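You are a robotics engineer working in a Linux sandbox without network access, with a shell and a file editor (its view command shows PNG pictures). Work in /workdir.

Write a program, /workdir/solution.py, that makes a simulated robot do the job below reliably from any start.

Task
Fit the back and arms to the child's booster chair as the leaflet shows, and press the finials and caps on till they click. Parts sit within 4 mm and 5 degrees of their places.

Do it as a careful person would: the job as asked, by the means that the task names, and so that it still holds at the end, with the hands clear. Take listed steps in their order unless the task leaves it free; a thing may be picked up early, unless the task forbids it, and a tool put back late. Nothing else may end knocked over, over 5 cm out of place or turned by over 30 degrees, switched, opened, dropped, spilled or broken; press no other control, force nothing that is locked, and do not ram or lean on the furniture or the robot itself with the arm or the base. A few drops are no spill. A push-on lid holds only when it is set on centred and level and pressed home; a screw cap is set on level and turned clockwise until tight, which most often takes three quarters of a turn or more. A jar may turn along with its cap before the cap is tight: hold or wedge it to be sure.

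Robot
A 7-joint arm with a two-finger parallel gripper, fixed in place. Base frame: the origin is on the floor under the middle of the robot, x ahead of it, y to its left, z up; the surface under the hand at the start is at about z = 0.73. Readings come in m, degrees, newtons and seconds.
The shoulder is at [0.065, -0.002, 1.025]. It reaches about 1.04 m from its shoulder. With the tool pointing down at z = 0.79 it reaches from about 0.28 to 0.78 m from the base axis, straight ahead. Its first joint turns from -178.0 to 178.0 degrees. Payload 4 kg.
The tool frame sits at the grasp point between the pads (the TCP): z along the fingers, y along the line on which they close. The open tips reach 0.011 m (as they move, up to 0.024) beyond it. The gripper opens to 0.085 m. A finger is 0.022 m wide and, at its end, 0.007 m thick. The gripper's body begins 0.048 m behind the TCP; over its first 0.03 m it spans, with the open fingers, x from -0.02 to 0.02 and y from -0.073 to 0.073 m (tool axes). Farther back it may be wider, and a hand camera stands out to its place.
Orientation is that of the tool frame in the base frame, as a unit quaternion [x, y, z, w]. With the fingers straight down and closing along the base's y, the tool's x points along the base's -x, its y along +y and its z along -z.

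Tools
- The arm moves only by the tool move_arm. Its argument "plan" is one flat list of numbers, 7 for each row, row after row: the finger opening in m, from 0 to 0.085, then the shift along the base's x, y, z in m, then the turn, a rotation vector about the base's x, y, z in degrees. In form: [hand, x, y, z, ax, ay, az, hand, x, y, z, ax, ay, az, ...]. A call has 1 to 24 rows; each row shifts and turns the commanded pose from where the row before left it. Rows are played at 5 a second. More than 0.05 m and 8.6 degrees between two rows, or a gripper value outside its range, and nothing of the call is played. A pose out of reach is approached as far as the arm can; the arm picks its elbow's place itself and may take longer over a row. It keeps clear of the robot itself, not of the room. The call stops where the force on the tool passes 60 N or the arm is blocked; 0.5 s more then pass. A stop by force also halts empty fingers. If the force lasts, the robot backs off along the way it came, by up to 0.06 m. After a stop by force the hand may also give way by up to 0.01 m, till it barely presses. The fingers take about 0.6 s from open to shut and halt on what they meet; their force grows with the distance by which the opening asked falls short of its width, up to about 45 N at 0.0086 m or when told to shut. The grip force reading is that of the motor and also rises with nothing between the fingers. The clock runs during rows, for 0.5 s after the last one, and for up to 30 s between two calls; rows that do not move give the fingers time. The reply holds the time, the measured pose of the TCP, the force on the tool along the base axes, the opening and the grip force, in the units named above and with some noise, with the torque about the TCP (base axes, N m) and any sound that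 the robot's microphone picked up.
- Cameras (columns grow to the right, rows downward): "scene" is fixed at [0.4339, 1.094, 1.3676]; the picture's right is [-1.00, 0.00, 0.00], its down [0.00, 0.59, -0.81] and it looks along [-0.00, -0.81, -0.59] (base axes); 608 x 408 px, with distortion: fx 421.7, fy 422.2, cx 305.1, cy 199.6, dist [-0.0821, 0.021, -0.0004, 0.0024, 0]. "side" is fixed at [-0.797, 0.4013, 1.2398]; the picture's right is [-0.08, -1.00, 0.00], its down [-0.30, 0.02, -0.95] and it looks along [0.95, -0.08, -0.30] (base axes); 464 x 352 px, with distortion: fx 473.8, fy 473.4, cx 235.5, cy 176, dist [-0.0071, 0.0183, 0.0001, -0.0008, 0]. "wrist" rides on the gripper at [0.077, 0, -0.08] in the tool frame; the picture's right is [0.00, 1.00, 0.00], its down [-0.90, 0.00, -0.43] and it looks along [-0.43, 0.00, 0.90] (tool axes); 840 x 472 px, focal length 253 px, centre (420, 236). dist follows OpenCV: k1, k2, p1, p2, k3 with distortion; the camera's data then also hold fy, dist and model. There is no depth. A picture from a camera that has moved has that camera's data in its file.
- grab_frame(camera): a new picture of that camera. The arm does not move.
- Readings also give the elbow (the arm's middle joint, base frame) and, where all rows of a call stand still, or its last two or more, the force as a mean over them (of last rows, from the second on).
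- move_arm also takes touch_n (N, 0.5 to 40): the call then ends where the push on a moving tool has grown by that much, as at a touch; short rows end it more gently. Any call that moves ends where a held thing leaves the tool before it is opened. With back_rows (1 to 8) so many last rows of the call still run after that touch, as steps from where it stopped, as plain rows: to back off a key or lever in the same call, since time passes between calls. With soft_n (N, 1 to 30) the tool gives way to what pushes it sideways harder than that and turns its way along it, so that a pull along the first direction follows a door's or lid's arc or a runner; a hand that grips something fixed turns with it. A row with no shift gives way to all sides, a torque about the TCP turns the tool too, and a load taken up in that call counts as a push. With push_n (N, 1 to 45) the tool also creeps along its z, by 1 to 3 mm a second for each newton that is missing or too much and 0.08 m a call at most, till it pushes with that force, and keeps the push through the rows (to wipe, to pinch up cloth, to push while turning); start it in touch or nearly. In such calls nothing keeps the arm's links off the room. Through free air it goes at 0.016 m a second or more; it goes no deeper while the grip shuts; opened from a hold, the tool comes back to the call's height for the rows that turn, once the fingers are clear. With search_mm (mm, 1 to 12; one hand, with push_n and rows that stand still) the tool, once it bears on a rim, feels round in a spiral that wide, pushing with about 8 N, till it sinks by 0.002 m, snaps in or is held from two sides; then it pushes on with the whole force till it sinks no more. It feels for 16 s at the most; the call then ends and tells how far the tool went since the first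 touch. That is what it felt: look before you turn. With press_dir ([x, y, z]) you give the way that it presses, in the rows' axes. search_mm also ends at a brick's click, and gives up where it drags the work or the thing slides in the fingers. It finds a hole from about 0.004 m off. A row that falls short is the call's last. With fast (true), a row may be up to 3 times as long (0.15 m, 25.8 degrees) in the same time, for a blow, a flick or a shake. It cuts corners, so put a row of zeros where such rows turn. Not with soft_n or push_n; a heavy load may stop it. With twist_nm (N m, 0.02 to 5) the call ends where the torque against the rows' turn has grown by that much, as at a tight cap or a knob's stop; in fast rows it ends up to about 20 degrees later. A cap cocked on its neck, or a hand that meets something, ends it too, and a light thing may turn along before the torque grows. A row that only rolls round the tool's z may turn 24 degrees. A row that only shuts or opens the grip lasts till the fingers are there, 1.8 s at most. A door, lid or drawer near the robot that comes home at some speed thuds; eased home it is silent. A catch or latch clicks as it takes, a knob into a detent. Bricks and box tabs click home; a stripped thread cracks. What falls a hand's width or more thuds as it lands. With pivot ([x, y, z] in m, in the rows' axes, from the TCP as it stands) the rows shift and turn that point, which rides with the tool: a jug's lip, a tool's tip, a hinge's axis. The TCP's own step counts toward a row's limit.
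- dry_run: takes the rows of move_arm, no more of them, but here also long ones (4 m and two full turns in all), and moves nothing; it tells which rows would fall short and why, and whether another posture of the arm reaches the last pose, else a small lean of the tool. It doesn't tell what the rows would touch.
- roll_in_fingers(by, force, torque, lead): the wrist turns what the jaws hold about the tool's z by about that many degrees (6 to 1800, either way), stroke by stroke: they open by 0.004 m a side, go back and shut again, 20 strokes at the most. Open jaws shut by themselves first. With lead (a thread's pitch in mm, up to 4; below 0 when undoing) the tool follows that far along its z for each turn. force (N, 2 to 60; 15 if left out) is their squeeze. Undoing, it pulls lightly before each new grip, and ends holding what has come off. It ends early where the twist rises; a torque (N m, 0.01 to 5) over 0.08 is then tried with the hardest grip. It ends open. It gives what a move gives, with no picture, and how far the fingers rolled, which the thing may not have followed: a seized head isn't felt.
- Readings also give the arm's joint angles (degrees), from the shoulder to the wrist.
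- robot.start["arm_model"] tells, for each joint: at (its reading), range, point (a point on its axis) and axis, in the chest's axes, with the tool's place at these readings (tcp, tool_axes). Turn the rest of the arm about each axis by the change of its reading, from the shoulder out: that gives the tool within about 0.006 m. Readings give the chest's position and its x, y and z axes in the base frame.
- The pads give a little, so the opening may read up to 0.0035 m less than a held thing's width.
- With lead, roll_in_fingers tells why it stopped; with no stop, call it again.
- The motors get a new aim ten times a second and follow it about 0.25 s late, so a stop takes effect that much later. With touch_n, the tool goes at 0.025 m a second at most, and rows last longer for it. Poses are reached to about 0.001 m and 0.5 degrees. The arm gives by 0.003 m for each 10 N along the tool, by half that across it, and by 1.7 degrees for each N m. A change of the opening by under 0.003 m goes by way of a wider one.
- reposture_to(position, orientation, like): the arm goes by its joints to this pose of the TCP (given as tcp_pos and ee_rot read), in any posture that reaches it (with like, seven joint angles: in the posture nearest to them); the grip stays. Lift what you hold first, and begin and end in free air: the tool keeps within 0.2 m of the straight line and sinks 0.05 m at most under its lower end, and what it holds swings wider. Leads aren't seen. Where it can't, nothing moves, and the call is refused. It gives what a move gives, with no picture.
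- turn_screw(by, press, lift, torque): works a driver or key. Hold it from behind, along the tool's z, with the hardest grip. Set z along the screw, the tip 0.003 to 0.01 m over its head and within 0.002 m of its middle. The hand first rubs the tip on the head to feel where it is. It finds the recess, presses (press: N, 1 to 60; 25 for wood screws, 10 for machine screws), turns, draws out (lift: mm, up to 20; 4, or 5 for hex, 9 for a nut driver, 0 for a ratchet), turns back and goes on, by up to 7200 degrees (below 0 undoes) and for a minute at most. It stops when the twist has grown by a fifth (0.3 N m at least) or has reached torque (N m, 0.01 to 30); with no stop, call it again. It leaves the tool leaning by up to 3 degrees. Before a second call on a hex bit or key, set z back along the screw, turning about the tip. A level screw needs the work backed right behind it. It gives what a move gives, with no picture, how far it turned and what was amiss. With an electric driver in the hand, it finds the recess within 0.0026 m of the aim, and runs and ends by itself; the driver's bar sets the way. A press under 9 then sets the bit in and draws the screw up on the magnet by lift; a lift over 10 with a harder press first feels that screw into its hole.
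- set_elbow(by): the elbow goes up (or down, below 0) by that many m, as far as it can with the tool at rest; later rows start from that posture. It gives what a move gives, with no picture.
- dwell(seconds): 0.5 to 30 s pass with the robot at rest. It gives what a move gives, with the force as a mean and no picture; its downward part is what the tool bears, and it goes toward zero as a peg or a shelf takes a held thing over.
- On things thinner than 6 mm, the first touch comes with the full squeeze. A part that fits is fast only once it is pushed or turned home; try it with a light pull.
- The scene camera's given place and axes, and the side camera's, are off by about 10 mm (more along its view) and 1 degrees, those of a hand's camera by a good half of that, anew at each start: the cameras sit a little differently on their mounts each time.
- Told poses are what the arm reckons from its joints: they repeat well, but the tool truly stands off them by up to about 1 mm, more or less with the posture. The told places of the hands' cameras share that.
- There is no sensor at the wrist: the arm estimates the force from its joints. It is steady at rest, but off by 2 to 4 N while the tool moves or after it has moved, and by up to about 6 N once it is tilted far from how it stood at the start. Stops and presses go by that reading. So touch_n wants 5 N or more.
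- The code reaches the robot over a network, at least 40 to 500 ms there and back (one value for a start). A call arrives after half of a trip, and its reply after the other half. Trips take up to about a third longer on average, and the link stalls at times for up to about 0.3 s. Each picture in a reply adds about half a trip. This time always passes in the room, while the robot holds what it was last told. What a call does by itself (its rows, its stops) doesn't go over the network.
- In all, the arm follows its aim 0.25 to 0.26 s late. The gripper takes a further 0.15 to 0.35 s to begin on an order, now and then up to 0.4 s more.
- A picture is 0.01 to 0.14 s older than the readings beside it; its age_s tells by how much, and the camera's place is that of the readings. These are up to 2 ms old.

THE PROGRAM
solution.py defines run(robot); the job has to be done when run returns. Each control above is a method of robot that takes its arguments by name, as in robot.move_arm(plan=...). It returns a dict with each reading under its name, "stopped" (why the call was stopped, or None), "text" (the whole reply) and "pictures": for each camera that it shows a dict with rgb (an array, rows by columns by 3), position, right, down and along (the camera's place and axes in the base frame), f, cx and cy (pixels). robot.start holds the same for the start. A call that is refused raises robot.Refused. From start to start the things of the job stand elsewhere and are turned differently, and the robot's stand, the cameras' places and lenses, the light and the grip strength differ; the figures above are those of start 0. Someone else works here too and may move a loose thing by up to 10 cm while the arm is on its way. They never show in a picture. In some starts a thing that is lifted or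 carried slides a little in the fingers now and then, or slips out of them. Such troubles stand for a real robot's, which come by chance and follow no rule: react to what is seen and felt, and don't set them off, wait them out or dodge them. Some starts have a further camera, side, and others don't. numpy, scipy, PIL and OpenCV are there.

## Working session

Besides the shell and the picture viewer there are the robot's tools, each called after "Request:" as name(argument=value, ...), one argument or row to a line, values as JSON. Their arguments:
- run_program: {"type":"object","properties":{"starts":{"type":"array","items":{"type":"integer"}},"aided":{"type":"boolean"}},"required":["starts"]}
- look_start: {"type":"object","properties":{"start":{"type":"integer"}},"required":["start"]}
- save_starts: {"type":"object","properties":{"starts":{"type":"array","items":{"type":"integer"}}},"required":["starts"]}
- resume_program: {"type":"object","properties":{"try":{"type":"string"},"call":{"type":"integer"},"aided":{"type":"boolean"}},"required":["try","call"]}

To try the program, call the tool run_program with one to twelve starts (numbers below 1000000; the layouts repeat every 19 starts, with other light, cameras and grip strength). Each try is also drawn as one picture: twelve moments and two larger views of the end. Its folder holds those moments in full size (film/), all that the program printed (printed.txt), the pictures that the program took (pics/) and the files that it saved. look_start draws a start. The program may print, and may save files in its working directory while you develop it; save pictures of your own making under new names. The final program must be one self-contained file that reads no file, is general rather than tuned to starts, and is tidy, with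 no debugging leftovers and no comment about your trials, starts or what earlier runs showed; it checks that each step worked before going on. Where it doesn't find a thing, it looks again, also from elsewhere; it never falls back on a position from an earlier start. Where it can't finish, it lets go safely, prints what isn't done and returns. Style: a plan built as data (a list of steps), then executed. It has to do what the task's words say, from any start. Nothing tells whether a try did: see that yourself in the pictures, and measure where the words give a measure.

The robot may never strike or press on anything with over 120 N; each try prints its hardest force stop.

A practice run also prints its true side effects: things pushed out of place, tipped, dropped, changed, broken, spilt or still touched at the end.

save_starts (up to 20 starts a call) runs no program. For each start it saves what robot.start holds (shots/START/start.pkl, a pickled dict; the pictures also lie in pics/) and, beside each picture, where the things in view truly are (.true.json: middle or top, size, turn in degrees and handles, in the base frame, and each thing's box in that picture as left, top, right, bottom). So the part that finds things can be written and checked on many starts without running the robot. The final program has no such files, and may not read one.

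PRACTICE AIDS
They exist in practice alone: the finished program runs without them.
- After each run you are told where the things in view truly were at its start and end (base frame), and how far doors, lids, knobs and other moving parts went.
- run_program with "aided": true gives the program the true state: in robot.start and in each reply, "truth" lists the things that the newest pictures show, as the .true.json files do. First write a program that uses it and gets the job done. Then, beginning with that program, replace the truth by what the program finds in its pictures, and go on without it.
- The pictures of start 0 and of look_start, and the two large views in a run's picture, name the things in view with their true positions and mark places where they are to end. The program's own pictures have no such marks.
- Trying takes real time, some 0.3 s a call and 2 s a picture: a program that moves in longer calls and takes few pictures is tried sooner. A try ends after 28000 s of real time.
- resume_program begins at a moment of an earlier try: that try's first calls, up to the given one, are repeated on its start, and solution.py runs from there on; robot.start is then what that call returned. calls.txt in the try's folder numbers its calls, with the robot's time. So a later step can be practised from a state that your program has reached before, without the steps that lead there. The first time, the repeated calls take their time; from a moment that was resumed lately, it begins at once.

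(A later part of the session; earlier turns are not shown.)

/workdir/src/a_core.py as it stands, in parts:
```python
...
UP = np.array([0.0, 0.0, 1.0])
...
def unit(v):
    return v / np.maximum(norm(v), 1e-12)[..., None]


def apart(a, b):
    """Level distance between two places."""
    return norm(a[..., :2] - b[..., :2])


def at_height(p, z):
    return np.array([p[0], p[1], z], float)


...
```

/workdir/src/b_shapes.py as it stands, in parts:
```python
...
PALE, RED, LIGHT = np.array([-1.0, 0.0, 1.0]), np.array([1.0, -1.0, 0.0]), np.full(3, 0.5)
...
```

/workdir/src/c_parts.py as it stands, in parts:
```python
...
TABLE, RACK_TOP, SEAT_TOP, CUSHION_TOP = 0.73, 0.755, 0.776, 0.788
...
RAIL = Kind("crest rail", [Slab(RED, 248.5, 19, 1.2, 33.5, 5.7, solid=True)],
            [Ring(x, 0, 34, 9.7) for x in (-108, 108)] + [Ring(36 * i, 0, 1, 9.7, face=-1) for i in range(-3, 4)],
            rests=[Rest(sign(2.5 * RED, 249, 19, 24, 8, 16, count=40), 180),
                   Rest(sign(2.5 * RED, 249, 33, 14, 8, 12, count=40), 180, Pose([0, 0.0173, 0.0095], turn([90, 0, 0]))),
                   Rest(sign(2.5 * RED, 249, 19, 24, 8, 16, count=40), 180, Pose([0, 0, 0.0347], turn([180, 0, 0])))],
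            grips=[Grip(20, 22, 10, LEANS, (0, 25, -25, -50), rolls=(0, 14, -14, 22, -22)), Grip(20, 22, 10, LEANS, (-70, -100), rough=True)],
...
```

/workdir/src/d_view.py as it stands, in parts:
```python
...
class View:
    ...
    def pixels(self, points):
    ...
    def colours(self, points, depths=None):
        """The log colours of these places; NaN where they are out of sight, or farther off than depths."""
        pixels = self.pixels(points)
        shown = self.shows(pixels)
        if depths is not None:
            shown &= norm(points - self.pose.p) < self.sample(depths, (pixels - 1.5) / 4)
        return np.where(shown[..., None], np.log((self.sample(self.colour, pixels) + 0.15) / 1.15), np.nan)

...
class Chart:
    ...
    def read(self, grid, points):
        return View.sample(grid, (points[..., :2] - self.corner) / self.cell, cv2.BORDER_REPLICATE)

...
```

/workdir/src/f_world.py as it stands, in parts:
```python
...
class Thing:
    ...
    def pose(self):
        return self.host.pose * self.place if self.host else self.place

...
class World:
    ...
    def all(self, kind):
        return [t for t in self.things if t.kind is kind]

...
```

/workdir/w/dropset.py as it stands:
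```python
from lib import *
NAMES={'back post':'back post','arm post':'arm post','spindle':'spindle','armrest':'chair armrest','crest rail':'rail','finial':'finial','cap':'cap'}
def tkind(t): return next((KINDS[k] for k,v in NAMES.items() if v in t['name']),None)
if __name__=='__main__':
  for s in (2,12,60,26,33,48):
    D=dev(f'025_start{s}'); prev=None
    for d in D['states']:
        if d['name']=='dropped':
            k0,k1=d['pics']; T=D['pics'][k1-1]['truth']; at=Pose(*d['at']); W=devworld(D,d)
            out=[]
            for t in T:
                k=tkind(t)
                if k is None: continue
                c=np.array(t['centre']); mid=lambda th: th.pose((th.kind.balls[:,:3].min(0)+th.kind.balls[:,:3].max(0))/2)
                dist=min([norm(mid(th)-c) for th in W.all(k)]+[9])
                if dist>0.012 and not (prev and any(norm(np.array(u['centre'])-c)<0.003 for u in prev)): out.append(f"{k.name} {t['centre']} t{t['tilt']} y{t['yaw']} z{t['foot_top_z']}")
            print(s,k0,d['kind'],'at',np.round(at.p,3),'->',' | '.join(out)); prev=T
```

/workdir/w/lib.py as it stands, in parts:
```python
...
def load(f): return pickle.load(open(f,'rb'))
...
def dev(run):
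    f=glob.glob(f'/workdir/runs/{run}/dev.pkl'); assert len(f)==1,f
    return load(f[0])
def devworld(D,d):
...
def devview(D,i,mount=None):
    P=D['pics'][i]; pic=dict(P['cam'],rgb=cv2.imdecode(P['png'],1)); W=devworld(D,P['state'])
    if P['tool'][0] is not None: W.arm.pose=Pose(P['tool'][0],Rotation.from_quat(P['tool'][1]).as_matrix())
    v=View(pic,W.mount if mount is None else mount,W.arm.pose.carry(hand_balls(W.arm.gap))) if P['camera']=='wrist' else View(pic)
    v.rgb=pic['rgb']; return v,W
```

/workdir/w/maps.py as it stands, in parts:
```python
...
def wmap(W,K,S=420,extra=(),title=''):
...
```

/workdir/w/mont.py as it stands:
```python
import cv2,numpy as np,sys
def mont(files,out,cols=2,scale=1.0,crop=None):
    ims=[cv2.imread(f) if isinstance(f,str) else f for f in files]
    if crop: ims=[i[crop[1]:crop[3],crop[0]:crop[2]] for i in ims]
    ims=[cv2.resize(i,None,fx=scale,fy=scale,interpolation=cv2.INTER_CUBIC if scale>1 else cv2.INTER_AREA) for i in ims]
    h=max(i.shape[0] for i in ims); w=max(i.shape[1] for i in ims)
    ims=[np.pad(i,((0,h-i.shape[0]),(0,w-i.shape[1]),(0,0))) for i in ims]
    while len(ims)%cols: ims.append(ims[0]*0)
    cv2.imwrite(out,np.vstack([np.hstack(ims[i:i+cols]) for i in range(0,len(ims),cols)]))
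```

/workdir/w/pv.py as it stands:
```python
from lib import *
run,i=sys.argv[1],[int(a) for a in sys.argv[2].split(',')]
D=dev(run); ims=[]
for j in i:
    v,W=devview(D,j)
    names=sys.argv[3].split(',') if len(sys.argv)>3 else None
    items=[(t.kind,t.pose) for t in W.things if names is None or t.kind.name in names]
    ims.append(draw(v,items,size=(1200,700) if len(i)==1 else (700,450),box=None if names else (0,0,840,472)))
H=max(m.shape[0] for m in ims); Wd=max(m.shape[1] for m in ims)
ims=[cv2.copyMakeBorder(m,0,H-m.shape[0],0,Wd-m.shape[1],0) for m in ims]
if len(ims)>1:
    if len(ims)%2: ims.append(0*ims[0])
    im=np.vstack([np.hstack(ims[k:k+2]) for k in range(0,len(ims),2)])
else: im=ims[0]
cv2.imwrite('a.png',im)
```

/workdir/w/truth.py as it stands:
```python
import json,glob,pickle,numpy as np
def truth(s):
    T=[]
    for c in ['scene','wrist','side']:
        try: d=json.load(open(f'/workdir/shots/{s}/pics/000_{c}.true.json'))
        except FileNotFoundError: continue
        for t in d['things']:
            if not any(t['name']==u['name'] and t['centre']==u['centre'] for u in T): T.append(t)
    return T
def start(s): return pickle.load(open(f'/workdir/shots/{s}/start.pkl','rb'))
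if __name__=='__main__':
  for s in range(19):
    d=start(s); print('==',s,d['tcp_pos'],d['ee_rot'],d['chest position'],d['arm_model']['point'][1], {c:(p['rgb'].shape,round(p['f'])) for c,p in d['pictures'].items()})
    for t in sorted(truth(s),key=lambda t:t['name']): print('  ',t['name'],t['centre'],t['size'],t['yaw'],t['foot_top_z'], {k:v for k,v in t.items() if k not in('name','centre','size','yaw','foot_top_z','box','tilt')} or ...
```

```bash
cd /workdir/w; cat > gm.py <<'E'
from maps import *
ims=[]
for d in sorted(glob.glob(f'/workdir/runs/{sys.argv[1]}_*')):
    D=load(d+'/dev.pkl'); st=D['states'][min(1,len(D['states'])-1)]
    st=next(s for s in D['states'] if s['things'] and s['step']>0)
    W=devworld(D,st); s=int(d.split('start')[1]); ims.append(wmap(W,W.kin,title=f'{s} L{s%19}'))
while len(ims)%4: ims.append(0*ims[0])
cv2.imwrite('a.png',np.vstack([np.hstack(ims[i:i+4]) for i in range(0,len(ims),4)]))
E
python3 gm.py 031; diff src_old6/f_world.py ../src/f_world.py
```

```text
106,107c106,107
<         self.clutter, self.wall = self.signed(clutter), np.minimum(walled, self.signed(radius >= begins[sector])).astype(np.float32)
<         self.edge = np.minimum(inland, self.wall).astype(np.float32)
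---
>         self.clutter, self.wall, self.beyond = self.signed(clutter), np.float32(walled), self.signed(radius >= begins[sector])
>         self.edge, self.shoulder = np.float32(np.min([inland, walled, self.beyond], axis=0)), shoulder
124a125
>         """How far these places are from all that; what stands beyond the work, as the leaflet does, leans back."""
126,127c127,129
<         height = points[..., 2] - TABLE
<         return np.min([wall, height, np.hypot(np.maximum(clutter, 0), np.maximum(height - 0.02, 0))], axis=0)
---
>         height, outward = points[..., 2] - TABLE, unit(points[..., :2] - self.shoulder[:2])
>         beyond = self.chart.read(self.beyond, points[..., :2] - 0.45 * (height[..., None] - 0.02) * outward)
>         return np.min([wall, beyond, height, np.hypot(np.maximum(clutter, 0), np.maximum(height - 0.02, 0))], axis=0)
```

View /workdir/w/a.png

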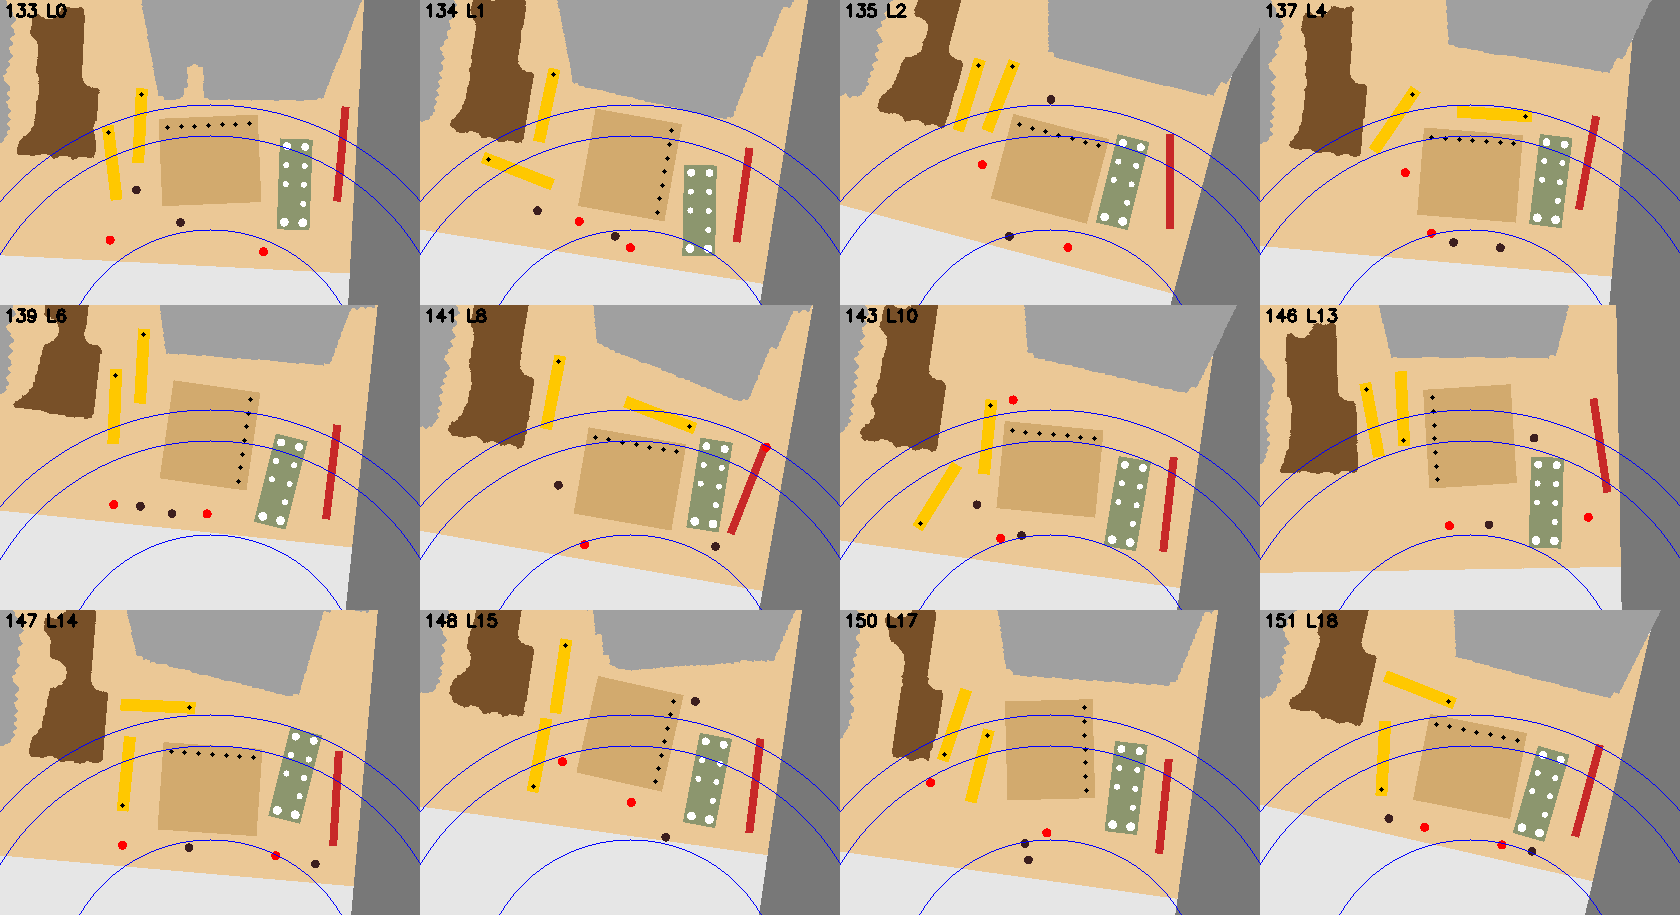

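```bash
cd /workdir/w; cat > wl.py <<'E'
from lib import *
import collections
res=collections.defaultdict(list)
for d in sorted(glob.glob('/workdir/runs/0[23]*_*')):
    if not os.path.exists(d+'/dev.pkl') or int(d.split('/')[-1][:3])<24: continue
    try: D=load(d+'/dev.pkl')
    except Exception: continue
    if not D['ground'] or not D['states'] or D['states'][0]['name']!='survey': continue
    st=next((s for s in D['states'] if s['things'] and s['step']>0),None)
    if not st: continue
    s=int(d.split('start')[1]); W=devworld(D,st); wall=D['ground'][0]
    r=W.all(RAIL)
    if not r: continue
    ends=r[0].pose([[-.11,0,0],[0,0,0],[.11,0,0]]); ends=ends[np.argsort(apart(ends,W.kin.shoulder))]
    res[s%19].append(f"{d.split('/')[-1][:3]}_{s} {np.round(W.ground.chart.read(wall,ends)*1000).astype(int)}")
for k in sorted(res): print(k,' | '.join(res[k]))
E
python3 wl.py; python3 pv.py 031_start139 88,97
```

```text
0 028_0 [43 39 34] | 030_114 [42 38 34] | 031_133 [43 38 34]
1 028_1 [84 88 92] | 030_115 [86 88 91] | 031_134 [86 88 91]
2 024_2 [ 54  82 110] | 025_2 [ 54  81 109] | 026_2 [ 54  81 109] | 028_2 [ 54  81 109] | 030_116 [ 53  81 109] | 031_135 [ 57  85 113]
3 025_60 [ 60  84 107] | 028_3 [ 60  84 108]
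4 026_42 [99 89 79] | 028_4 [100  88  76] | 030_118 [100  89  79] | 031_137 [100  89  79]
5 027_100 [100  83  66] | 029_5 [100  83  66]
6 027_101 [51 49 48] | 029_6 [51 50 49] | 031_139 [76 74 73]
7 025_26 [69 55 42] | 027_102 [70 58 47] | 029_7 [69 56 43] | 030_121 [66 54 43]
8 027_103 [106  84  63] | 028_8 [105  84  62] | 031_141 [106  84  63]
9 026_9 [57 49 41] | 029_9 [58 50 41] | 030_123 [58 50 41]
10 025_48 [58 62 65] | 027_105 [58 62 65] | 029_10 [58 61 65] | 030_124 [58 61 64] | 031_143 [58 61 64]
11 027_106 [122  84  68] | 029_11 [122  84  69]
12 024_12 [98 88 77] | 025_12 [98 87 76] | 026_12 [98 87 76]
13 027_108 [34 48 62] | 029_13 [30 44 59] | 030_127 [34 48 62] | 031_146 [34 48 62]
14 025_33 [64 66 70] | 027_109 [64 67 70] | 029_14 [64 67 70] | 030_128 [63 66 69] | 031_147 [63 66 69]
15 027_110 [56 58 60] | 030_129 [55 58 60] | 031_148 [56 58 61]
16 027_111 [83 76 69]
17 027_112 [62 66 70] | 030_131 [65 69 74] | 031_150 [65 69 73]
18 027_113 [73 67 60] | 030_132 [71 67 63] | 031_151 [71 67 63]
```

View /workdir/w/a.png

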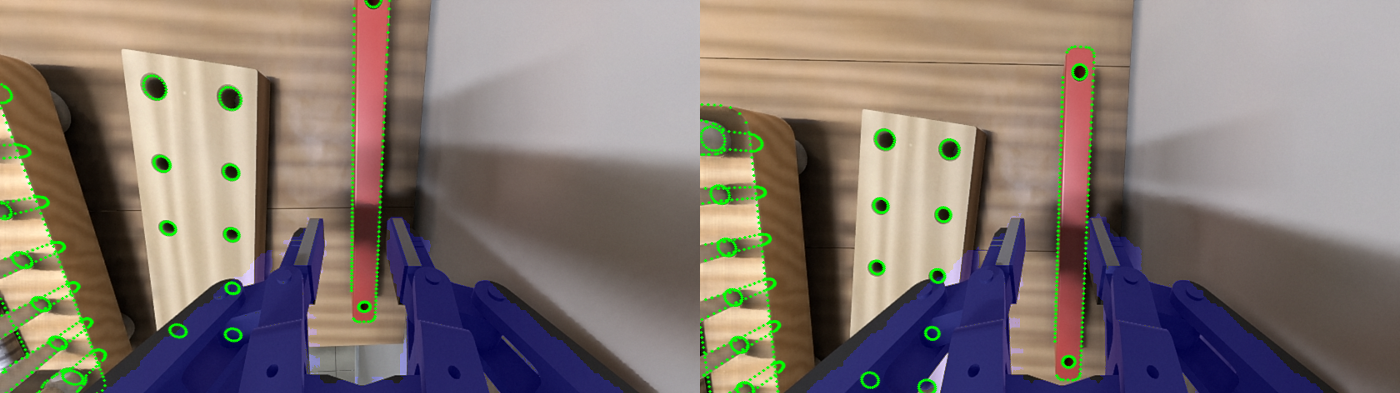

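```bash
cd /workdir/w; cat > wp.py <<'E'
from lib import *
rows=[]
for run in sys.argv[1:]:
    D=dev(run); st=next(s for s in D['states'] if s['things'] and s['step']>0); W=devworld(D,st)
    vs=[devview(D,i,W.mount)[0] for i in range(6)]
    r=W.all(RAIL)[0]; wall=D['ground'][0]; G=W.ground
    g=np.array([G.chart.read(wall,r.pose.p+[d,0,0])-G.chart.read(wall,r.pose.p) if k==0 else G.chart.read(wall,r.pose.p+[0,d,0])-G.chart.read(wall,r.pose.p) for k,d in ((0,.01),(1,.01))]).ravel(); n=-unit(np.r_[g,0]); t=np.cross(UP,n)
    a,b=np.meshgrid(np.arange(0,.16,.001),np.arange(.25,-.25,-.002)); P=at_height(r.pose.p,TABLE)+a[...,None]*n+b[...,None]*t
    S=np.array([v.colours(P) for v in vs]); ims=[np.uint8(np.nan_to_num(np.exp(s)*1.15-.15)*np.array([170,125,85])).clip(0,255)[...,::-1] for s in np.minimum(S,.35)]
    pale=np.where(S.mean(-1)>-.9,S@PALE,np.inf).min(0); ims.append(np.repeat(np.uint8(np.clip(pale*400+80,0,255))[...,None],3,2))
    x=int(G.chart.read(wall,r.pose.p)*1000)
    for m in ims: 
        m=m; m[::12,x]=(0,255,0)
    rows.append(np.hstack(ims))
    print(run,np.round(np.median(pale[:,::4],0)*100).astype(int)[5:30])
cv2.imwrite('a.png',np.vstack(rows))
E
python3 wp.py 031_start139 029_start6 031_start135
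```

```text
031_start139 [-41 -30 -10 -14 -17 -24 -33 -12  16  31  31  31  31  31  31  31  32  32  32  32  32  32  32  33  33]
029_start6 [-36 -22 -14 -17 -15 -17 -21   3  23  26  26  26  27  28  29  29  29  29  29  29  29  30  30  30  30]
031_start135 [-17 -17 -16 -16 -15 -15 -15 -14 -13 -13 -12 -12 -11 -11 -10  -2  16  22  23  24  25  25  26  26  26]
```

View /workdir/w/a.png

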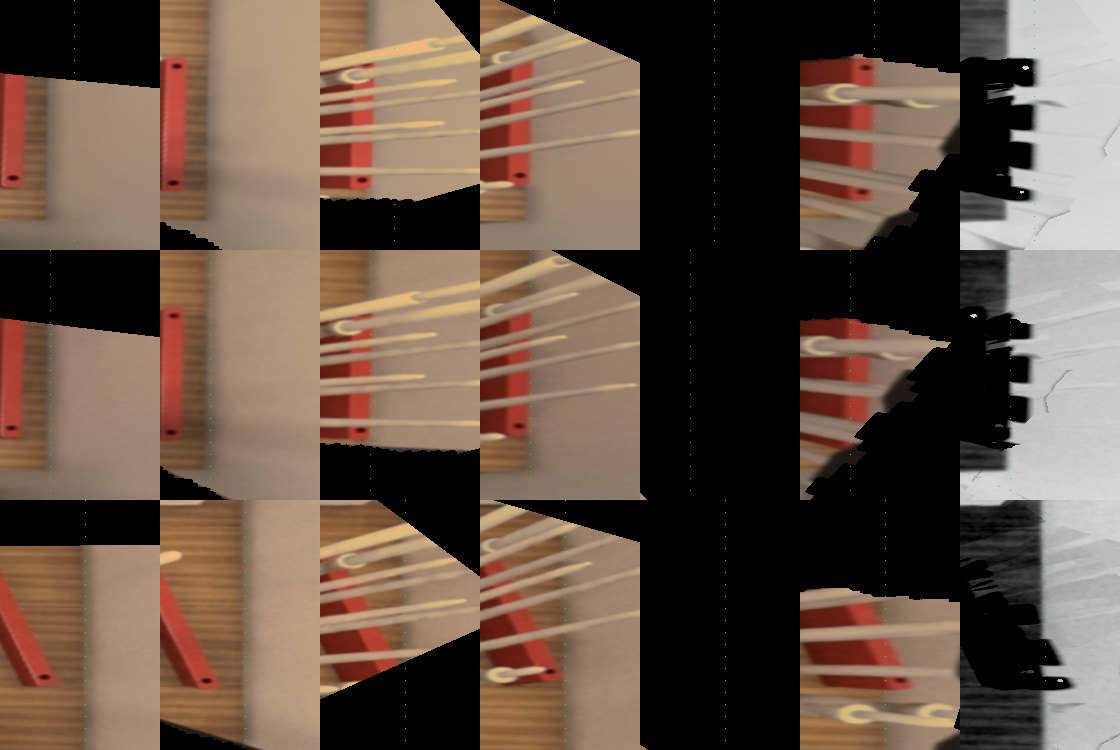

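```bash
cd /workdir; sed -n '292,298p' runs/031_start139/calls.txt | cut -c1-250; ls runs/031_start139 runs/031_start139/film | head -40; head -12 runs/031_start143/dev.txt | cut -c1-220; grep -c "set_ 0" runs/031*/dev.txt | tr '\n' ' '; grep -h "set_ 0" runs/031*/dev.txt | cut -c1-200 | head -20
```

```text
292 489.6 s move_arm
293 489.7 s grab_frame
294 495.1 s move_arm
295 495.2 s grab_frame
296 497.0 s set_elbow
297 498.4 s move_arm
298 498.5 s grab_frame
runs/031_start139:
calls.txt
dev.pkl
dev.txt
film
film.png
pics
printed.txt
solution.py

runs/031_start139/film:
00_0s.png
01_53s.png
02_77s.png
03_99s.png
04_131s.png
05_168s.png
06_213s.png
07_270s.png
08_342s.png
09_402s.png
10_514s.png
11_612s.png
[  0   0.0] == survey (state 0)
[  1   1.2]   move 1  [0.3301 1.0701] [  5 175   0   0] F [-1.1, -0.7, -0.1] T [0.18, -0.26, -0.26] gap 85.2
[  2   3.7]   set_ 0 {'by': 0.15} [0.3298 1.0702] [  5 175   0   0] F [0.2, 0.4, 0.8] T [-0.09, 0.03, -0.27] gap 85.2 out of reach, approached as far as the arm can: row 1
[  3   8.4]   move 11  [0.3303 1.0703] [ 54 174   0   0] F [-0.5, -0.6, 1.3] T [0.02, -0.1, 0.02] gap 85.2
[  4   8.4] == recover (state 1)
[  5   9.9]   move 1  [0.3303 1.0703] [ 54 175   0   0] F [-0.6, -1.1, 0.4] T [0.22, -0.03, -0.15] gap 85.2
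[  6  10.9]   move 1  [0.3303 1.0703] [ 54 175   0   0] F [-0.7, -1.0, 0.9] T [0.2, -0.06, -0.12] gap 85.2
[  6  10.9] == survey (state 2)
[  7  12.4]   move 1  [0.3303 1.0703] [ 54 175   0   0] F [-0.1, -0.9, 0.7] T [0.21, 0.04, -0.1] gap 85.2
[  8  13.6]   set_ 0 {'by': 0.15} [0.3303 1.0703] [ 54 175   0   0] F [-0.3, -1.1, 0.8] T [0.28, -0.02, -0.1] gap 85.2 out of reach, approached as far as the arm can: row 1
[  9  15.6]   move 6  [0.3301 1.0696] [ 54 175   0   0] F [-1.4, -0.7, 0.1] T [0.18, -0.21, -0.03] gap 85.2
[ 10  28.6]   repo 0  [0.3294 1.0704] [54  0  0  0] F [-0.4, -1.0, 1.3] T [0.22, -0.26, -0.16] gap 85.2
runs/031_start133/dev.txt:2 runs/031_start134/dev.txt:4 runs/031_start135/dev.txt:0 runs/031_start137/dev.txt:0 runs/031_start139/dev.txt:3 runs/031_start141/dev.txt:3 runs/031_start143/dev.txt:6 runs/031_start146/dev.txt:1 runs/031_start147/dev.txt:7 runs/031_start148/dev.txt:0 runs/031_start150/dev.txt:1 runs/031_start151/dev.txt:4 [  2   4.5]   set_ 0 {'by': 0.15} [0.3303 1.0699] [  7 172   0   0] F [0.2, 1.2, -0.6] T [-0.23, 0.2, -0.08] gap 85.3 out of reach, approached as far as the arm can: row 1
[ 83 173.3]   set_ 0 {'by': 0.15} [0.3106 0.7978] [36 89  0  0] F [0.7, 0.6, -2.4] T [-0.11, 0.22, 0.04] gap 0.0 out of reach, approached as far as the arm can: row 1
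[104 225.8]   set_ 0 {'by': 0.15} [0.5756 0.7957] [83 89  0  0] F [-0.3, -0.1, -0.2] T [0.07, -0.04, -0.01] gap 0.0 out of reach, approached as far as the arm can: row 1
[113 248.5]   set_ 0 {'by': 0.15} [0.5755 0.7951] [ 82 -89   0   0] F [-0.5, 0.5, 0.0] T [-0.12, -0.16, 0.0] gap 0.0 out of reach, approached as far as the arm can: row 1
[130 285.8]   set_ 0 {'by': 0.15} [0.5826 0.7976] [ 77 -85  20   0] F [0.0, 0.1, -0.8] T [0.09, -0.09, 0.08] gap 30.0 out of reach, approached as far as the arm can: row 1
[151 327.2]   set_ 0 {'by': 0.15} [0.6798 0.9027] [56 78 21  0] F [-0.8, -0.2, -1.2] T [0.1, 0.04, -0.19] gap 47.9 out of reach, approached as far as the arm can: row 1
[296 497.0]   set_ 0 {'by': 0.15} [0.5587 0.8072] [24 58  0  0] F [0.3, 1.6, 0.4] T [-0.26, 0.14, -0.05] gap 0.0 out of reach, approached as far as the arm can: row 1 the upper arm leant on something,
[319 544.3]   set_ 0 {'by': 0.15} [0.5583 0.8061] [24 58  0  0] F [0.1, -0.9, 0.7] T [0.1, 0.01, 0.06] gap 0.0 out of reach, approached as far as the arm can: row 1
[342 590.4]   set_ 0 {'by': 0.15} [0.559  0.8071] [24 58  0  0] F [-0.4, 0.9, 1.0] T [-0.12, -0.06, 0.03] gap 0.0 out of reach, approached as far as the arm can: row 1
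[238 391.8]   set_ 0 {'by': 0.15} [0.3905 0.7974] [72 79 10  0] F [-1.4, 0.2, -0.3] T [0.12, -0.04, 0.2] gap 22.7 out of reach, approached as far as the arm can: row 1
[267 444.3]   set_ 0 {'by': 0.15} [0.5018 0.7992] [83 89  0  0] F [0.2, 0.8, 2.2] T [0.08, 0.27, -0.07] gap 0.0 out of reach, approached as far as the arm can: row 1
[276 456.3]   set_ 0 {'by': 0.15} [0.5194 0.8182] [ 85 -92   0   0] F [-1.1, 0.3, 0.0] T [0.03, 0.0, 0.06] gap 0.0 out of reach, approached as far as the arm can: row 1
[  2   3.7]   set_ 0 {'by': 0.15} [0.3298 1.0702] [  5 175   0   0] F [0.2, 0.4, 0.8] T [-0.09, 0.03, -0.27] gap 85.2 out of reach, approached as far as the arm can: row 1
[  8  13.6]   set_ 0 {'by': 0.15} [0.3303 1.0703] [ 54 175   0   0] F [-0.3, -1.1, 0.8] T [0.28, -0.02, -0.1] gap 85.2 out of reach, approached as far as the arm can: row 1
[ 23  71.5]   set_ 0 {'by': 0.15} [0.5468 0.9096] [54 60  0  0] F [-0.6, -0.7, 0.5] T [0.05, -0.17, -0.07] gap 85.2 out of reach, approached as far as the arm can: row 1
[106 235.9]   set_ 0 {'by': 0.15} [0.5964 0.7968] [ 81 120  10   0] F [-1.3, -0.5, -1.5] T [0.05, -0.13, -0.24] gap 30.0 out of reach, approached as far as the arm can: row 1
[127 276.9]   set_ 0 {'by': 0.15} [0.5651 0.9073] [ 64 -17  11   0] F [-1.1, -0.3, -0.3] T [-0.03, -0.3, -0.1] gap 48.0 out of reach, approached as far as the arm can: row 1
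[287 582.4]   set_ 0 {'by': 0.15} [0.4066 0.7964] [ 72 -72  10   0] F [-1.2, 0.1, -0.7] T [0.0, -0.33, -0.1] gap 22.8 out of reach, approached as far as the arm can: row 1
[144 256.2]   set_ 0 {'by': 0.15} [0.4379 0.9064] [39 97 11  0] F [1.1, -0.6, 0.8] T [0.07, 0.14, -0.08] gap 48.0 out of reach, approached as far as the arm can: row 1
[106 201.6]   set_ 0 {'by': 0.15} [0.6411 0.7964] [ 69 154  10   0] F [0.2, 0.9, 0.9] T [-0.26, -0.19, 0.05] gap 30.0 out of reach, approached as far as the arm can: row 1
```

```bash
cd /workdir; awk '/^\[18[5-9]|^\[19|^\[2[0-8]/' runs/031_start147/dev.txt | grep -v -E "PIC|move|held|set_ " | cut -c1-210 | head -70
```

```text
[186 336.7] == set_down (state 61) cost 0.3 spindle 0 seat
[187 341.9] !!  set_down the part slipped out of the fingers
[187 341.9] !!  fit the part slipped out of the fingers
[187 341.9] == recover (state 62)
[189 344.9] == search (state 63)
[199 357.0]     find_rack True
[199 357.0]     find_fallen spindle [0.383 0.88  0.746] lean 89 None TRUE e426 t61
[199 357.0]         spindle 0.68/413 l89 e426 t61 | 0.63/436 l91 e408 t61 | 0.62/414 l91 e427 t61 | 0.61/447 l92 e396 t61 |
[199 357.0] == look_closely (state 64) spindle
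[205 380.4]     find_fallen None
[205 380.4]         spindle 0.49/332 l86 e500 t61 | 0.47/334 l86 e500 t61 | 0.47/344 l91 e437 t61 | 0.42/329 l90 e423 t61 |
[215 398.2]     find_rack True
[215 398.2]     find_fallen spindle [0.595 0.238 0.753] lean 89 None TRUE e100 t0
[215 398.2]         spindle 0.54/915 l89 e100 t0 | 0.53/925 l89 e100 t0 | 0.45/553 l98 e434 t61 | 0.45/558 l97 e434 t61 |
[215 398.2] == look_closely (state 65) spindle
[227 442.2]     find_fallen spindle [0.479 0.36  0.781] lean 91 None TRUE e124 t0
[227 442.2]         spindle 0.59/296 l91 e124 t0 | 0.59/279 l91 e131 t0 | 0.59/284 l87 e133 t0 | 0.55/299 l87 e123 t0 |
[227 442.2] == fit (state 66) spindle 
[227 442.2] == rearrange (state 67) spindle 
[227 442.2] == take (state 68) cost -0.7 spindle 0 None
[230 456.9]     fit chair  sup 0.70 n 166 [-0.4 -0.6  0.3 -0.   0.  -0.2] lean 0.0
[234 463.2] == set_down (state 69) cost -0.7 spindle 0 seat
[235 466.3] == lower (state 70) seat 
[236 466.3]     fit chair  sup 0.67 n 740 [ 0.2 -0.3  0.1  0.   0.1 -0. ] lean 0.1
[238 469.1]     fit chair  sup 0.65 n 729 [-0.   0.1  0.4  0.1  0.1  0. ] lean 0.1
[240 473.2]     fit chair  sup 0.62 n 703 [ 0.2  0.1  0.   0.   0.2 -0.1] lean 0.2
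[240 473.2] == press (state 71) seat  0
[241 475.2] == let_go (state 72)  seat
[243 478.1] == verify (state 73) spindle
[244 478.1]     fit chair  sup 0.65 n 719 [-0.3 -0.1  0.2  0.1  0.1  0.1] lean 0.1
[244 478.1]     fit chair  sup 0.65 n 723 [ 0.   0.1  0.2  0.1  0.1 -0. ] lean 0.1
[244 478.1] == fit (state 74) spindle 
[244 478.1] == rearrange (state 75) spindle 
[244 478.1] == take (state 76) cost 0.4 spindle 0 None
[246 482.0]     fit chair  sup 0.71 n 143 [ 0.8 -0.2  0.6  0.   0.   0. ] lean 0.0
[250 488.2] == set_down (state 77) cost 0.4 spindle 0 seat
[251 492.6] == lower (state 78) seat 
[252 492.6]     fit chair  sup 0.60 n 802 [ 0.2  0.2  0.3  0.1 -0.1  0.1] lean 0.1
[254 495.2]     fit chair  sup 0.61 n 779 [-0.2  0.4  0.1  0.  -0.2  0. ] lean 0.2
[256 499.3]     fit chair  sup 0.57 n 784 [ 0.2  0.1  0.3 -0.1 -0.2  0. ] lean 0.2
[256 499.3] == press (state 79) seat  0
[257 501.3] == let_go (state 80)  seat
[259 504.2] == verify (state 81) spindle
[260 504.2]     fit chair  sup 0.60 n 783 [-0.2 -0.2 -0.   0.  -0.1  0. ] lean 0.1
[260 504.2]     fit chair  sup 0.61 n 782 [-0.  -0.  -0.   0.  -0.1  0. ] lean 0.1
[260 504.2] == fit (state 82) spindle 
[260 504.2] == rearrange (state 83) spindle 
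[260 504.2] == take (state 84) cost 1.7 spindle 0 None
[262 509.1]     fit chair  sup 0.77 n 134 [-0.1  0.5  0.1 -0.   0.  -0.1] lean 0.0
[266 515.3] == set_down (state 85) cost 1.7 spindle 0 seat
[267 518.4] == lower (state 86) seat 
[268 518.4]     fit chair  sup 0.57 n 964 [ 0.  -0.5  0.1  0.   0.1 -0.1] lean 0.1
[270 521.2]     fit chair  sup 0.56 n 982 [-0.1 -0.   0.1 -0.   0.1 -0. ] lean 0.1
[272 524.4]     fit chair  sup 0.54 n 966 [ 0.1 -0.   0.1 -0.   0.  -0. ] lean 0.1
[274 526.4]     fit chair  sup 0.56 n 993 [ 0.   0.2  0.1 -0.   0.   0. ] lean 0.1
[276 530.8]     fit chair  sup 0.52 n 891 [ 0.3  0.1  0.1 -0.1 -0.   0.1] lean 0.1
[276 530.8] == press (state 87) seat  0
[277 532.7] == let_go (state 88)  seat
[279 535.6] == verify (state 89) spindle
[280 535.6]     fit chair  sup 0.56 n 987 [-0.4  0.2  0.2 -0.   0.  -0.2] lean 0.0
[280 535.6]     fit chair  sup 0.56 n 980 [ 0.  -0.   0.2 -0.   0.   0. ] lean 0.0
[280 535.6] == fit (state 90) spindle 
[280 535.6] == rearrange (state 91) spindle 
[280 535.6] == rearrange (state 92) spindle 
[280 535.6] !!  fit there is no way to bring the spindle to its place
[280 535.6] == recover (state 93)
[282 538.6] == search (state 94)
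```

```bash
cd /workdir/w; python3 pv.py 031_start147 58,59,60,61 seat,rack; grep -n "PIC" ../runs/031_start147/dev.txt | sed -n '56,66p'; sed -n '/^\[186/,/^\[189/p' ../runs/031_start147/dev.txt | cut -c1-200
```

```text
343:[172 314.3] PIC 55 wrist
348:[174 317.2] PIC 56 wrist
353:[176 321.6] PIC 57 wrist
363:[180 326.5] PIC 58 wrist
369:[182 330.6] PIC 59 wrist
384:[191 347.5] PIC 60 wrist
386:[193 349.3] PIC 61 wrist
388:[195 351.9] PIC 62 wrist
390:[197 353.6] PIC 63 wrist
392:[199 357.0] PIC 64 wrist
398:[201 376.0] PIC 65 wrist
[186 336.7]   move 3  [0.6118 0.9452] [ 26 -19   0   0] F [0.3, 0.4, -1.5] T [-0.2, -0.23, 0.16] gap 9.2
[186 336.7] == set_down (state 61) cost 0.3 spindle 0 seat
[187 341.9]   move 21  [0.5836 0.9898] [52 54  1  0] F [-0.9, -0.1, -3.0] T [-0.14, -0.13, 0.28] gap 0.0 stopped in row 21: the held thing left the tool; the commanded pose is now the measured one
[187 341.9] !!  set_down the part slipped out of the fingers
[187 341.9] !!  fit the part slipped out of the fingers
[187 341.9] == recover (state 62)
[188 343.2]   move 1  [0.5832 0.9914] [52 54  1  0] F [1.5, 0.5, -0.5] T [-0.09, 0.14, 0.18] gap 18.0
[189 344.9]   move 5  [0.5837 1.0804] [53 54  1  0] F [-0.3, 0.2, 0.5] T [-0.05, -0.27, 0.07] gap 18.0
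```

View /workdir/runs/031_start147/film.png

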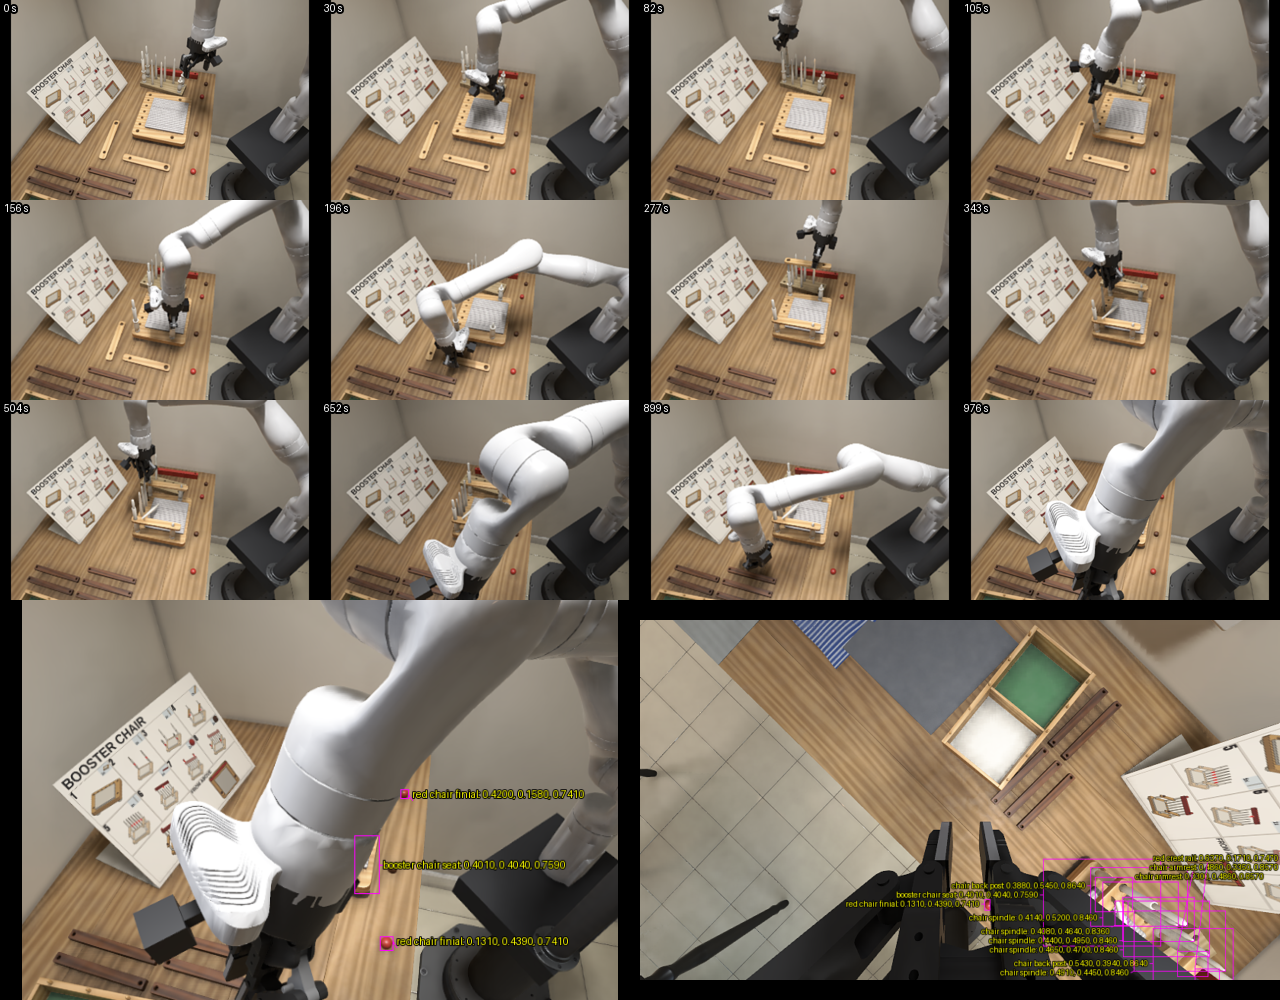

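```bash
cd /workdir/w; cat > raw.py <<'E'
from lib import *
run,i=sys.argv[1],[int(a) for a in sys.argv[2].split(',')]
D=dev(run); ims=[]
for j in i:
    v,W=devview(D,j); c=v.pixels(W.seat.pose.p+0.05*UP).astype(int); x=np.clip(c[0]-150,0,540); y=np.clip(c[1]-120,0,232)
    ims.append(cv2.resize(v.rgb[y:y+240,x:x+300,::-1],None,fx=1.8,fy=1.8,interpolation=cv2.INTER_CUBIC))
while len(ims)%3: ims.append(0*ims[0])
cv2.imwrite('a.png',np.vstack([np.hstack(ims[k:k+3]) for k in range(0,len(ims),3)]))
E
python3 raw.py 031_start147 60,61,62,63,64,70; cat dropbench.py
```

```text
from lib import *
from dropset import tkind
def mid(th): return th.pose((th.kind.balls[:,:3].min(0)+th.kind.balls[:,:3].max(0))/2)
def nearest(T,th):
    c=mid(th); C=[t for t in T if tkind(t) is th.kind]
    if not C: return 9,None
    t=min(C,key=lambda t:norm(t['centre']-c)); return norm(t['centre']-c),t
if __name__=='__main__':
 for s in sys.argv[2:]:
    D=dev(f'{sys.argv[1]}_start{s}'); earlier=[]
    for d in D['states']:
        if d['name']!='dropped': continue
        k0,k1=d['pics']; T=D['pics'][k1-1]['truth']; W=devworld(D,d); kind=KINDS[d['kind']]; t0=time.time()
        V=[devview(D,i)[0] for i in range(k0,min(k0+8,k1-1))]
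        W.things+=[Thing(k,p,W.rack if h else None) for k,p,h in earlier]; before=list(W.things); ff=W.find_fallen; log=[]
        def spy(kind,*a):
            th=ff(kind,*a); L=sorted(W.debug,key=lambda x:-(x[1].support-0.55)*x[1].count); rows=[]
            for t,f in L:
                e,u=nearest(T,Thing(kind,f.pose))
                if len(rows)<2 or (e>0.012 and not any(x[0]>0.012 for x in rows)): rows.append((e,f"{f.support:.2f}/{f.count} e{e*1000:.0f} l{f.pose.lean:.0f}{'H' if t.host else ''} t{u and u['tilt']}"))
            log.append(f"{kind.name}{'' if th else ' NONE'}: "+' | '.join(x[1] for x in rows)); return th
        W.find_fallen=spy; W.take_stock(V)
        print(s,k0,kind.name,'lost:',[t.kind.name for t in before if t not in W.things],f'{time.time()-t0:.0f}s','\n     '+'\n     '.join(log))
        known=[t for t in before[:len(before)-len(earlier)]]
        earlier=[(t.kind,t.pose,t.host) for t in W.things if t not in known]
```

View /workdir/w/a.png

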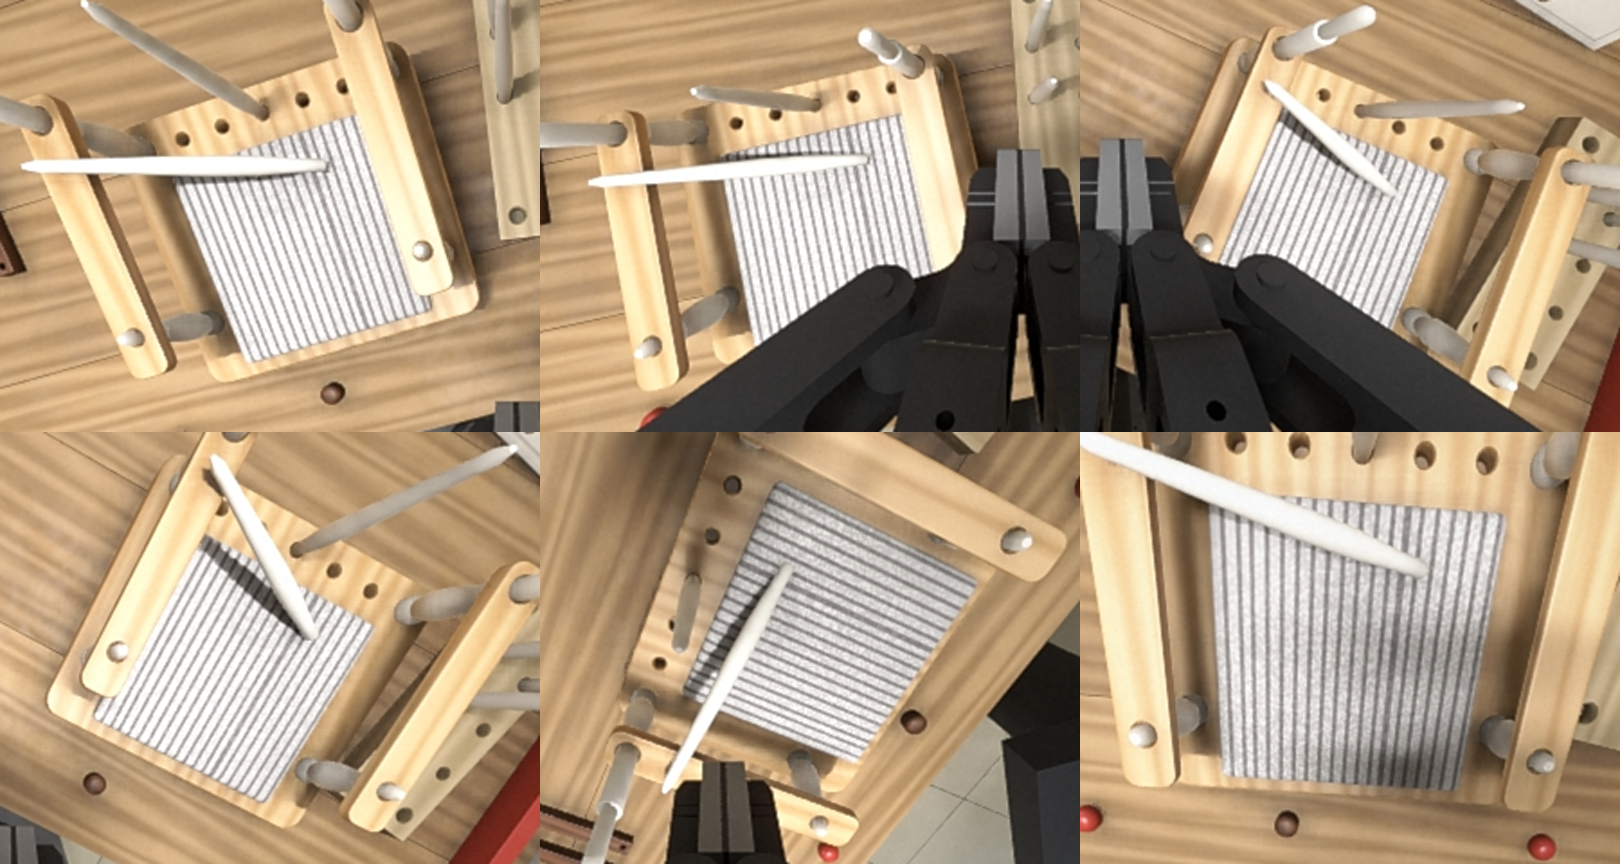

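```bash
cd /workdir/w; cat > slips.py <<'E'
import glob,re
n=0
for f in sorted(glob.glob('/workdir/runs/*/dev.txt')):
    L=open(f).read().splitlines()
    if not L or 'survey' not in L[0]: continue
    takes=sum('== take' in l for l in L); n+=takes
    for i,l in enumerate(L):
        if 'held thing left' in l and 'FORCED' not in ' '.join(L[max(i-3,0):i+2]):
            tk=[x for x in L[:i] if '== take' in x][-1]; ph=[x for x in L[:i] if '== ' in x][-1]
            print(f.split('/')[-2], 'take#',sum('== take' in x for x in L[:i]), tk[:70], '|', ph[:32], '|', l[:60])
print(n)
E
python3 slips.py; ls ../runs | cut -c1-3 | uniq -c | tr '\n' ' '; cat dropset.py | head -50
```

```text
017_start11 take# 5 [ 83 137.7] == take (state 26) cost 0.9 armrest | [ 83 137.7] == take (state 26) c | [ 89 150.3]   move 9  [0.7194 0.7976] [ 79 -31  10   0] F [1
017_start2 take# 8 [145 265.3] == take (state 44) cost 0.2 spindle | [145 265.3] == take (state 44) c | [151 279.5]   move 18  [0.5162 1.0596] [57  9 -1  0] F [0.1,
021_start42 take# 2 [ 25  62.6] == take (state 9) cost 0.2 cap | [ 30  73.4] == set_down (state 1 | [ 32  77.0]   move 9 {'touch_n': 8.0} [0.4555 0.7675] [77  0
021_start42 take# 9 [149 272.9] == take (state 50) cost 1.1 armrest | [149 272.9] == take (state 50) c | [155 289.1]   move 13  [0.5277 1.0148] [ 69 -18  10   0] F [
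024_start2 take# 3 [ 61 130.5] == take (state 16) cost 0.2 arm post | [ 61 130.5] == take (state 16) c | [ 67 144.8]   move 13  [0.5414 0.9212] [73  2  1  0] F [-0.7
028_start4 take# 4 [ 63 148.8] == take (state 19) cost 0.5 back post 0 None | [ 69 164.6] == set_down (state 2 | [ 70 167.0]   move 10  [0.6081 0.9707] [52 -9  0  0] F [-2.1
028_start4 take# 7 [134 310.3] == take (state 39) cost 0.2 arm post 0 None | [140 320.6] == set_down (state 4 | [141 324.6]   move 13  [0.445  0.9215] [65 -5  0  0] F [1.6,
029_start13 take# 14 [387 731.0] == take (state 99) cost 4.8 spindle 3 None | [393 752.3] == set_down (state 1 | [394 753.5]   move 6  [0.6045 0.7956] [ 68  34 -21  -1] F [-
030_start129 take# 8 [192 343.9] == take (state 48) cost 6.7 armrest 0 None | [263 449.4] == search (state 52) | [264 451.2]   move 14  [0.6633 1.0306] [57 77 43  1] F [-0.5
031_start134 take# 5 [ 79 171.5] == take (state 33) cost 26.9 armrest 0 None | [ 79 171.5] == take (state 33) c | [ 86 189.7]   move 11 {'touch_n': 8.0} [0.6296 0.7951] [83 4
031_start147 take# 9 [180 326.5] == take (state 60) cost 0.3 spindle 0 None | [186 336.7] == set_down (state 6 | [187 341.9]   move 21  [0.5836 0.9898] [52 54  1  0] F [-0.9
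1144
      1 002       1 003       1 004       1 005       1 006       1 007       3 008       2 009      10 010       1 011       1 012       1 013       1 014       2 015       4 016       4 017       4 018      12 019       6 020       8 021       1 022       1 023       2 024       6 025       4 026      12 027       6 028       8 029      12 030      12 031 from lib import *
NAMES={'back post':'back post','arm post':'arm post','spindle':'spindle','armrest':'chair armrest','crest rail':'rail','finial':'finial','cap':'cap'}
def tkind(t): return next((KINDS[k] for k,v in NAMES.items() if v in t['name']),None)
if __name__=='__main__':
  for s in (2,12,60,26,33,48):
    D=dev(f'025_start{s}'); prev=None
    for d in D['states']:
        if d['name']=='dropped':
            k0,k1=d['pics']; T=D['pics'][k1-1]['truth']; at=Pose(*d['at']); W=devworld(D,d)
            out=[]
            for t in T:
                k=tkind(t)
                if k is None: continue
                c=np.array(t['centre']); mid=lambda th: th.pose((th.kind.balls[:,:3].min(0)+th.kind.balls[:,:3].max(0))/2)
                dist=min([norm(mid(th)-c) for th in W.all(k)]+[9])
                if dist>0.012 and not (prev and any(norm(np.array(u['centre'])-c)<0.003 for u in prev)): out.append(f"{k.name} {t['centre']} t{t['tilt']} y{t['yaw']} z{t['foot_top_z']}")
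            print(s,k0,d['kind'],'at',np.round(at.p,3),'->',' | '.join(out)); prev=T
```

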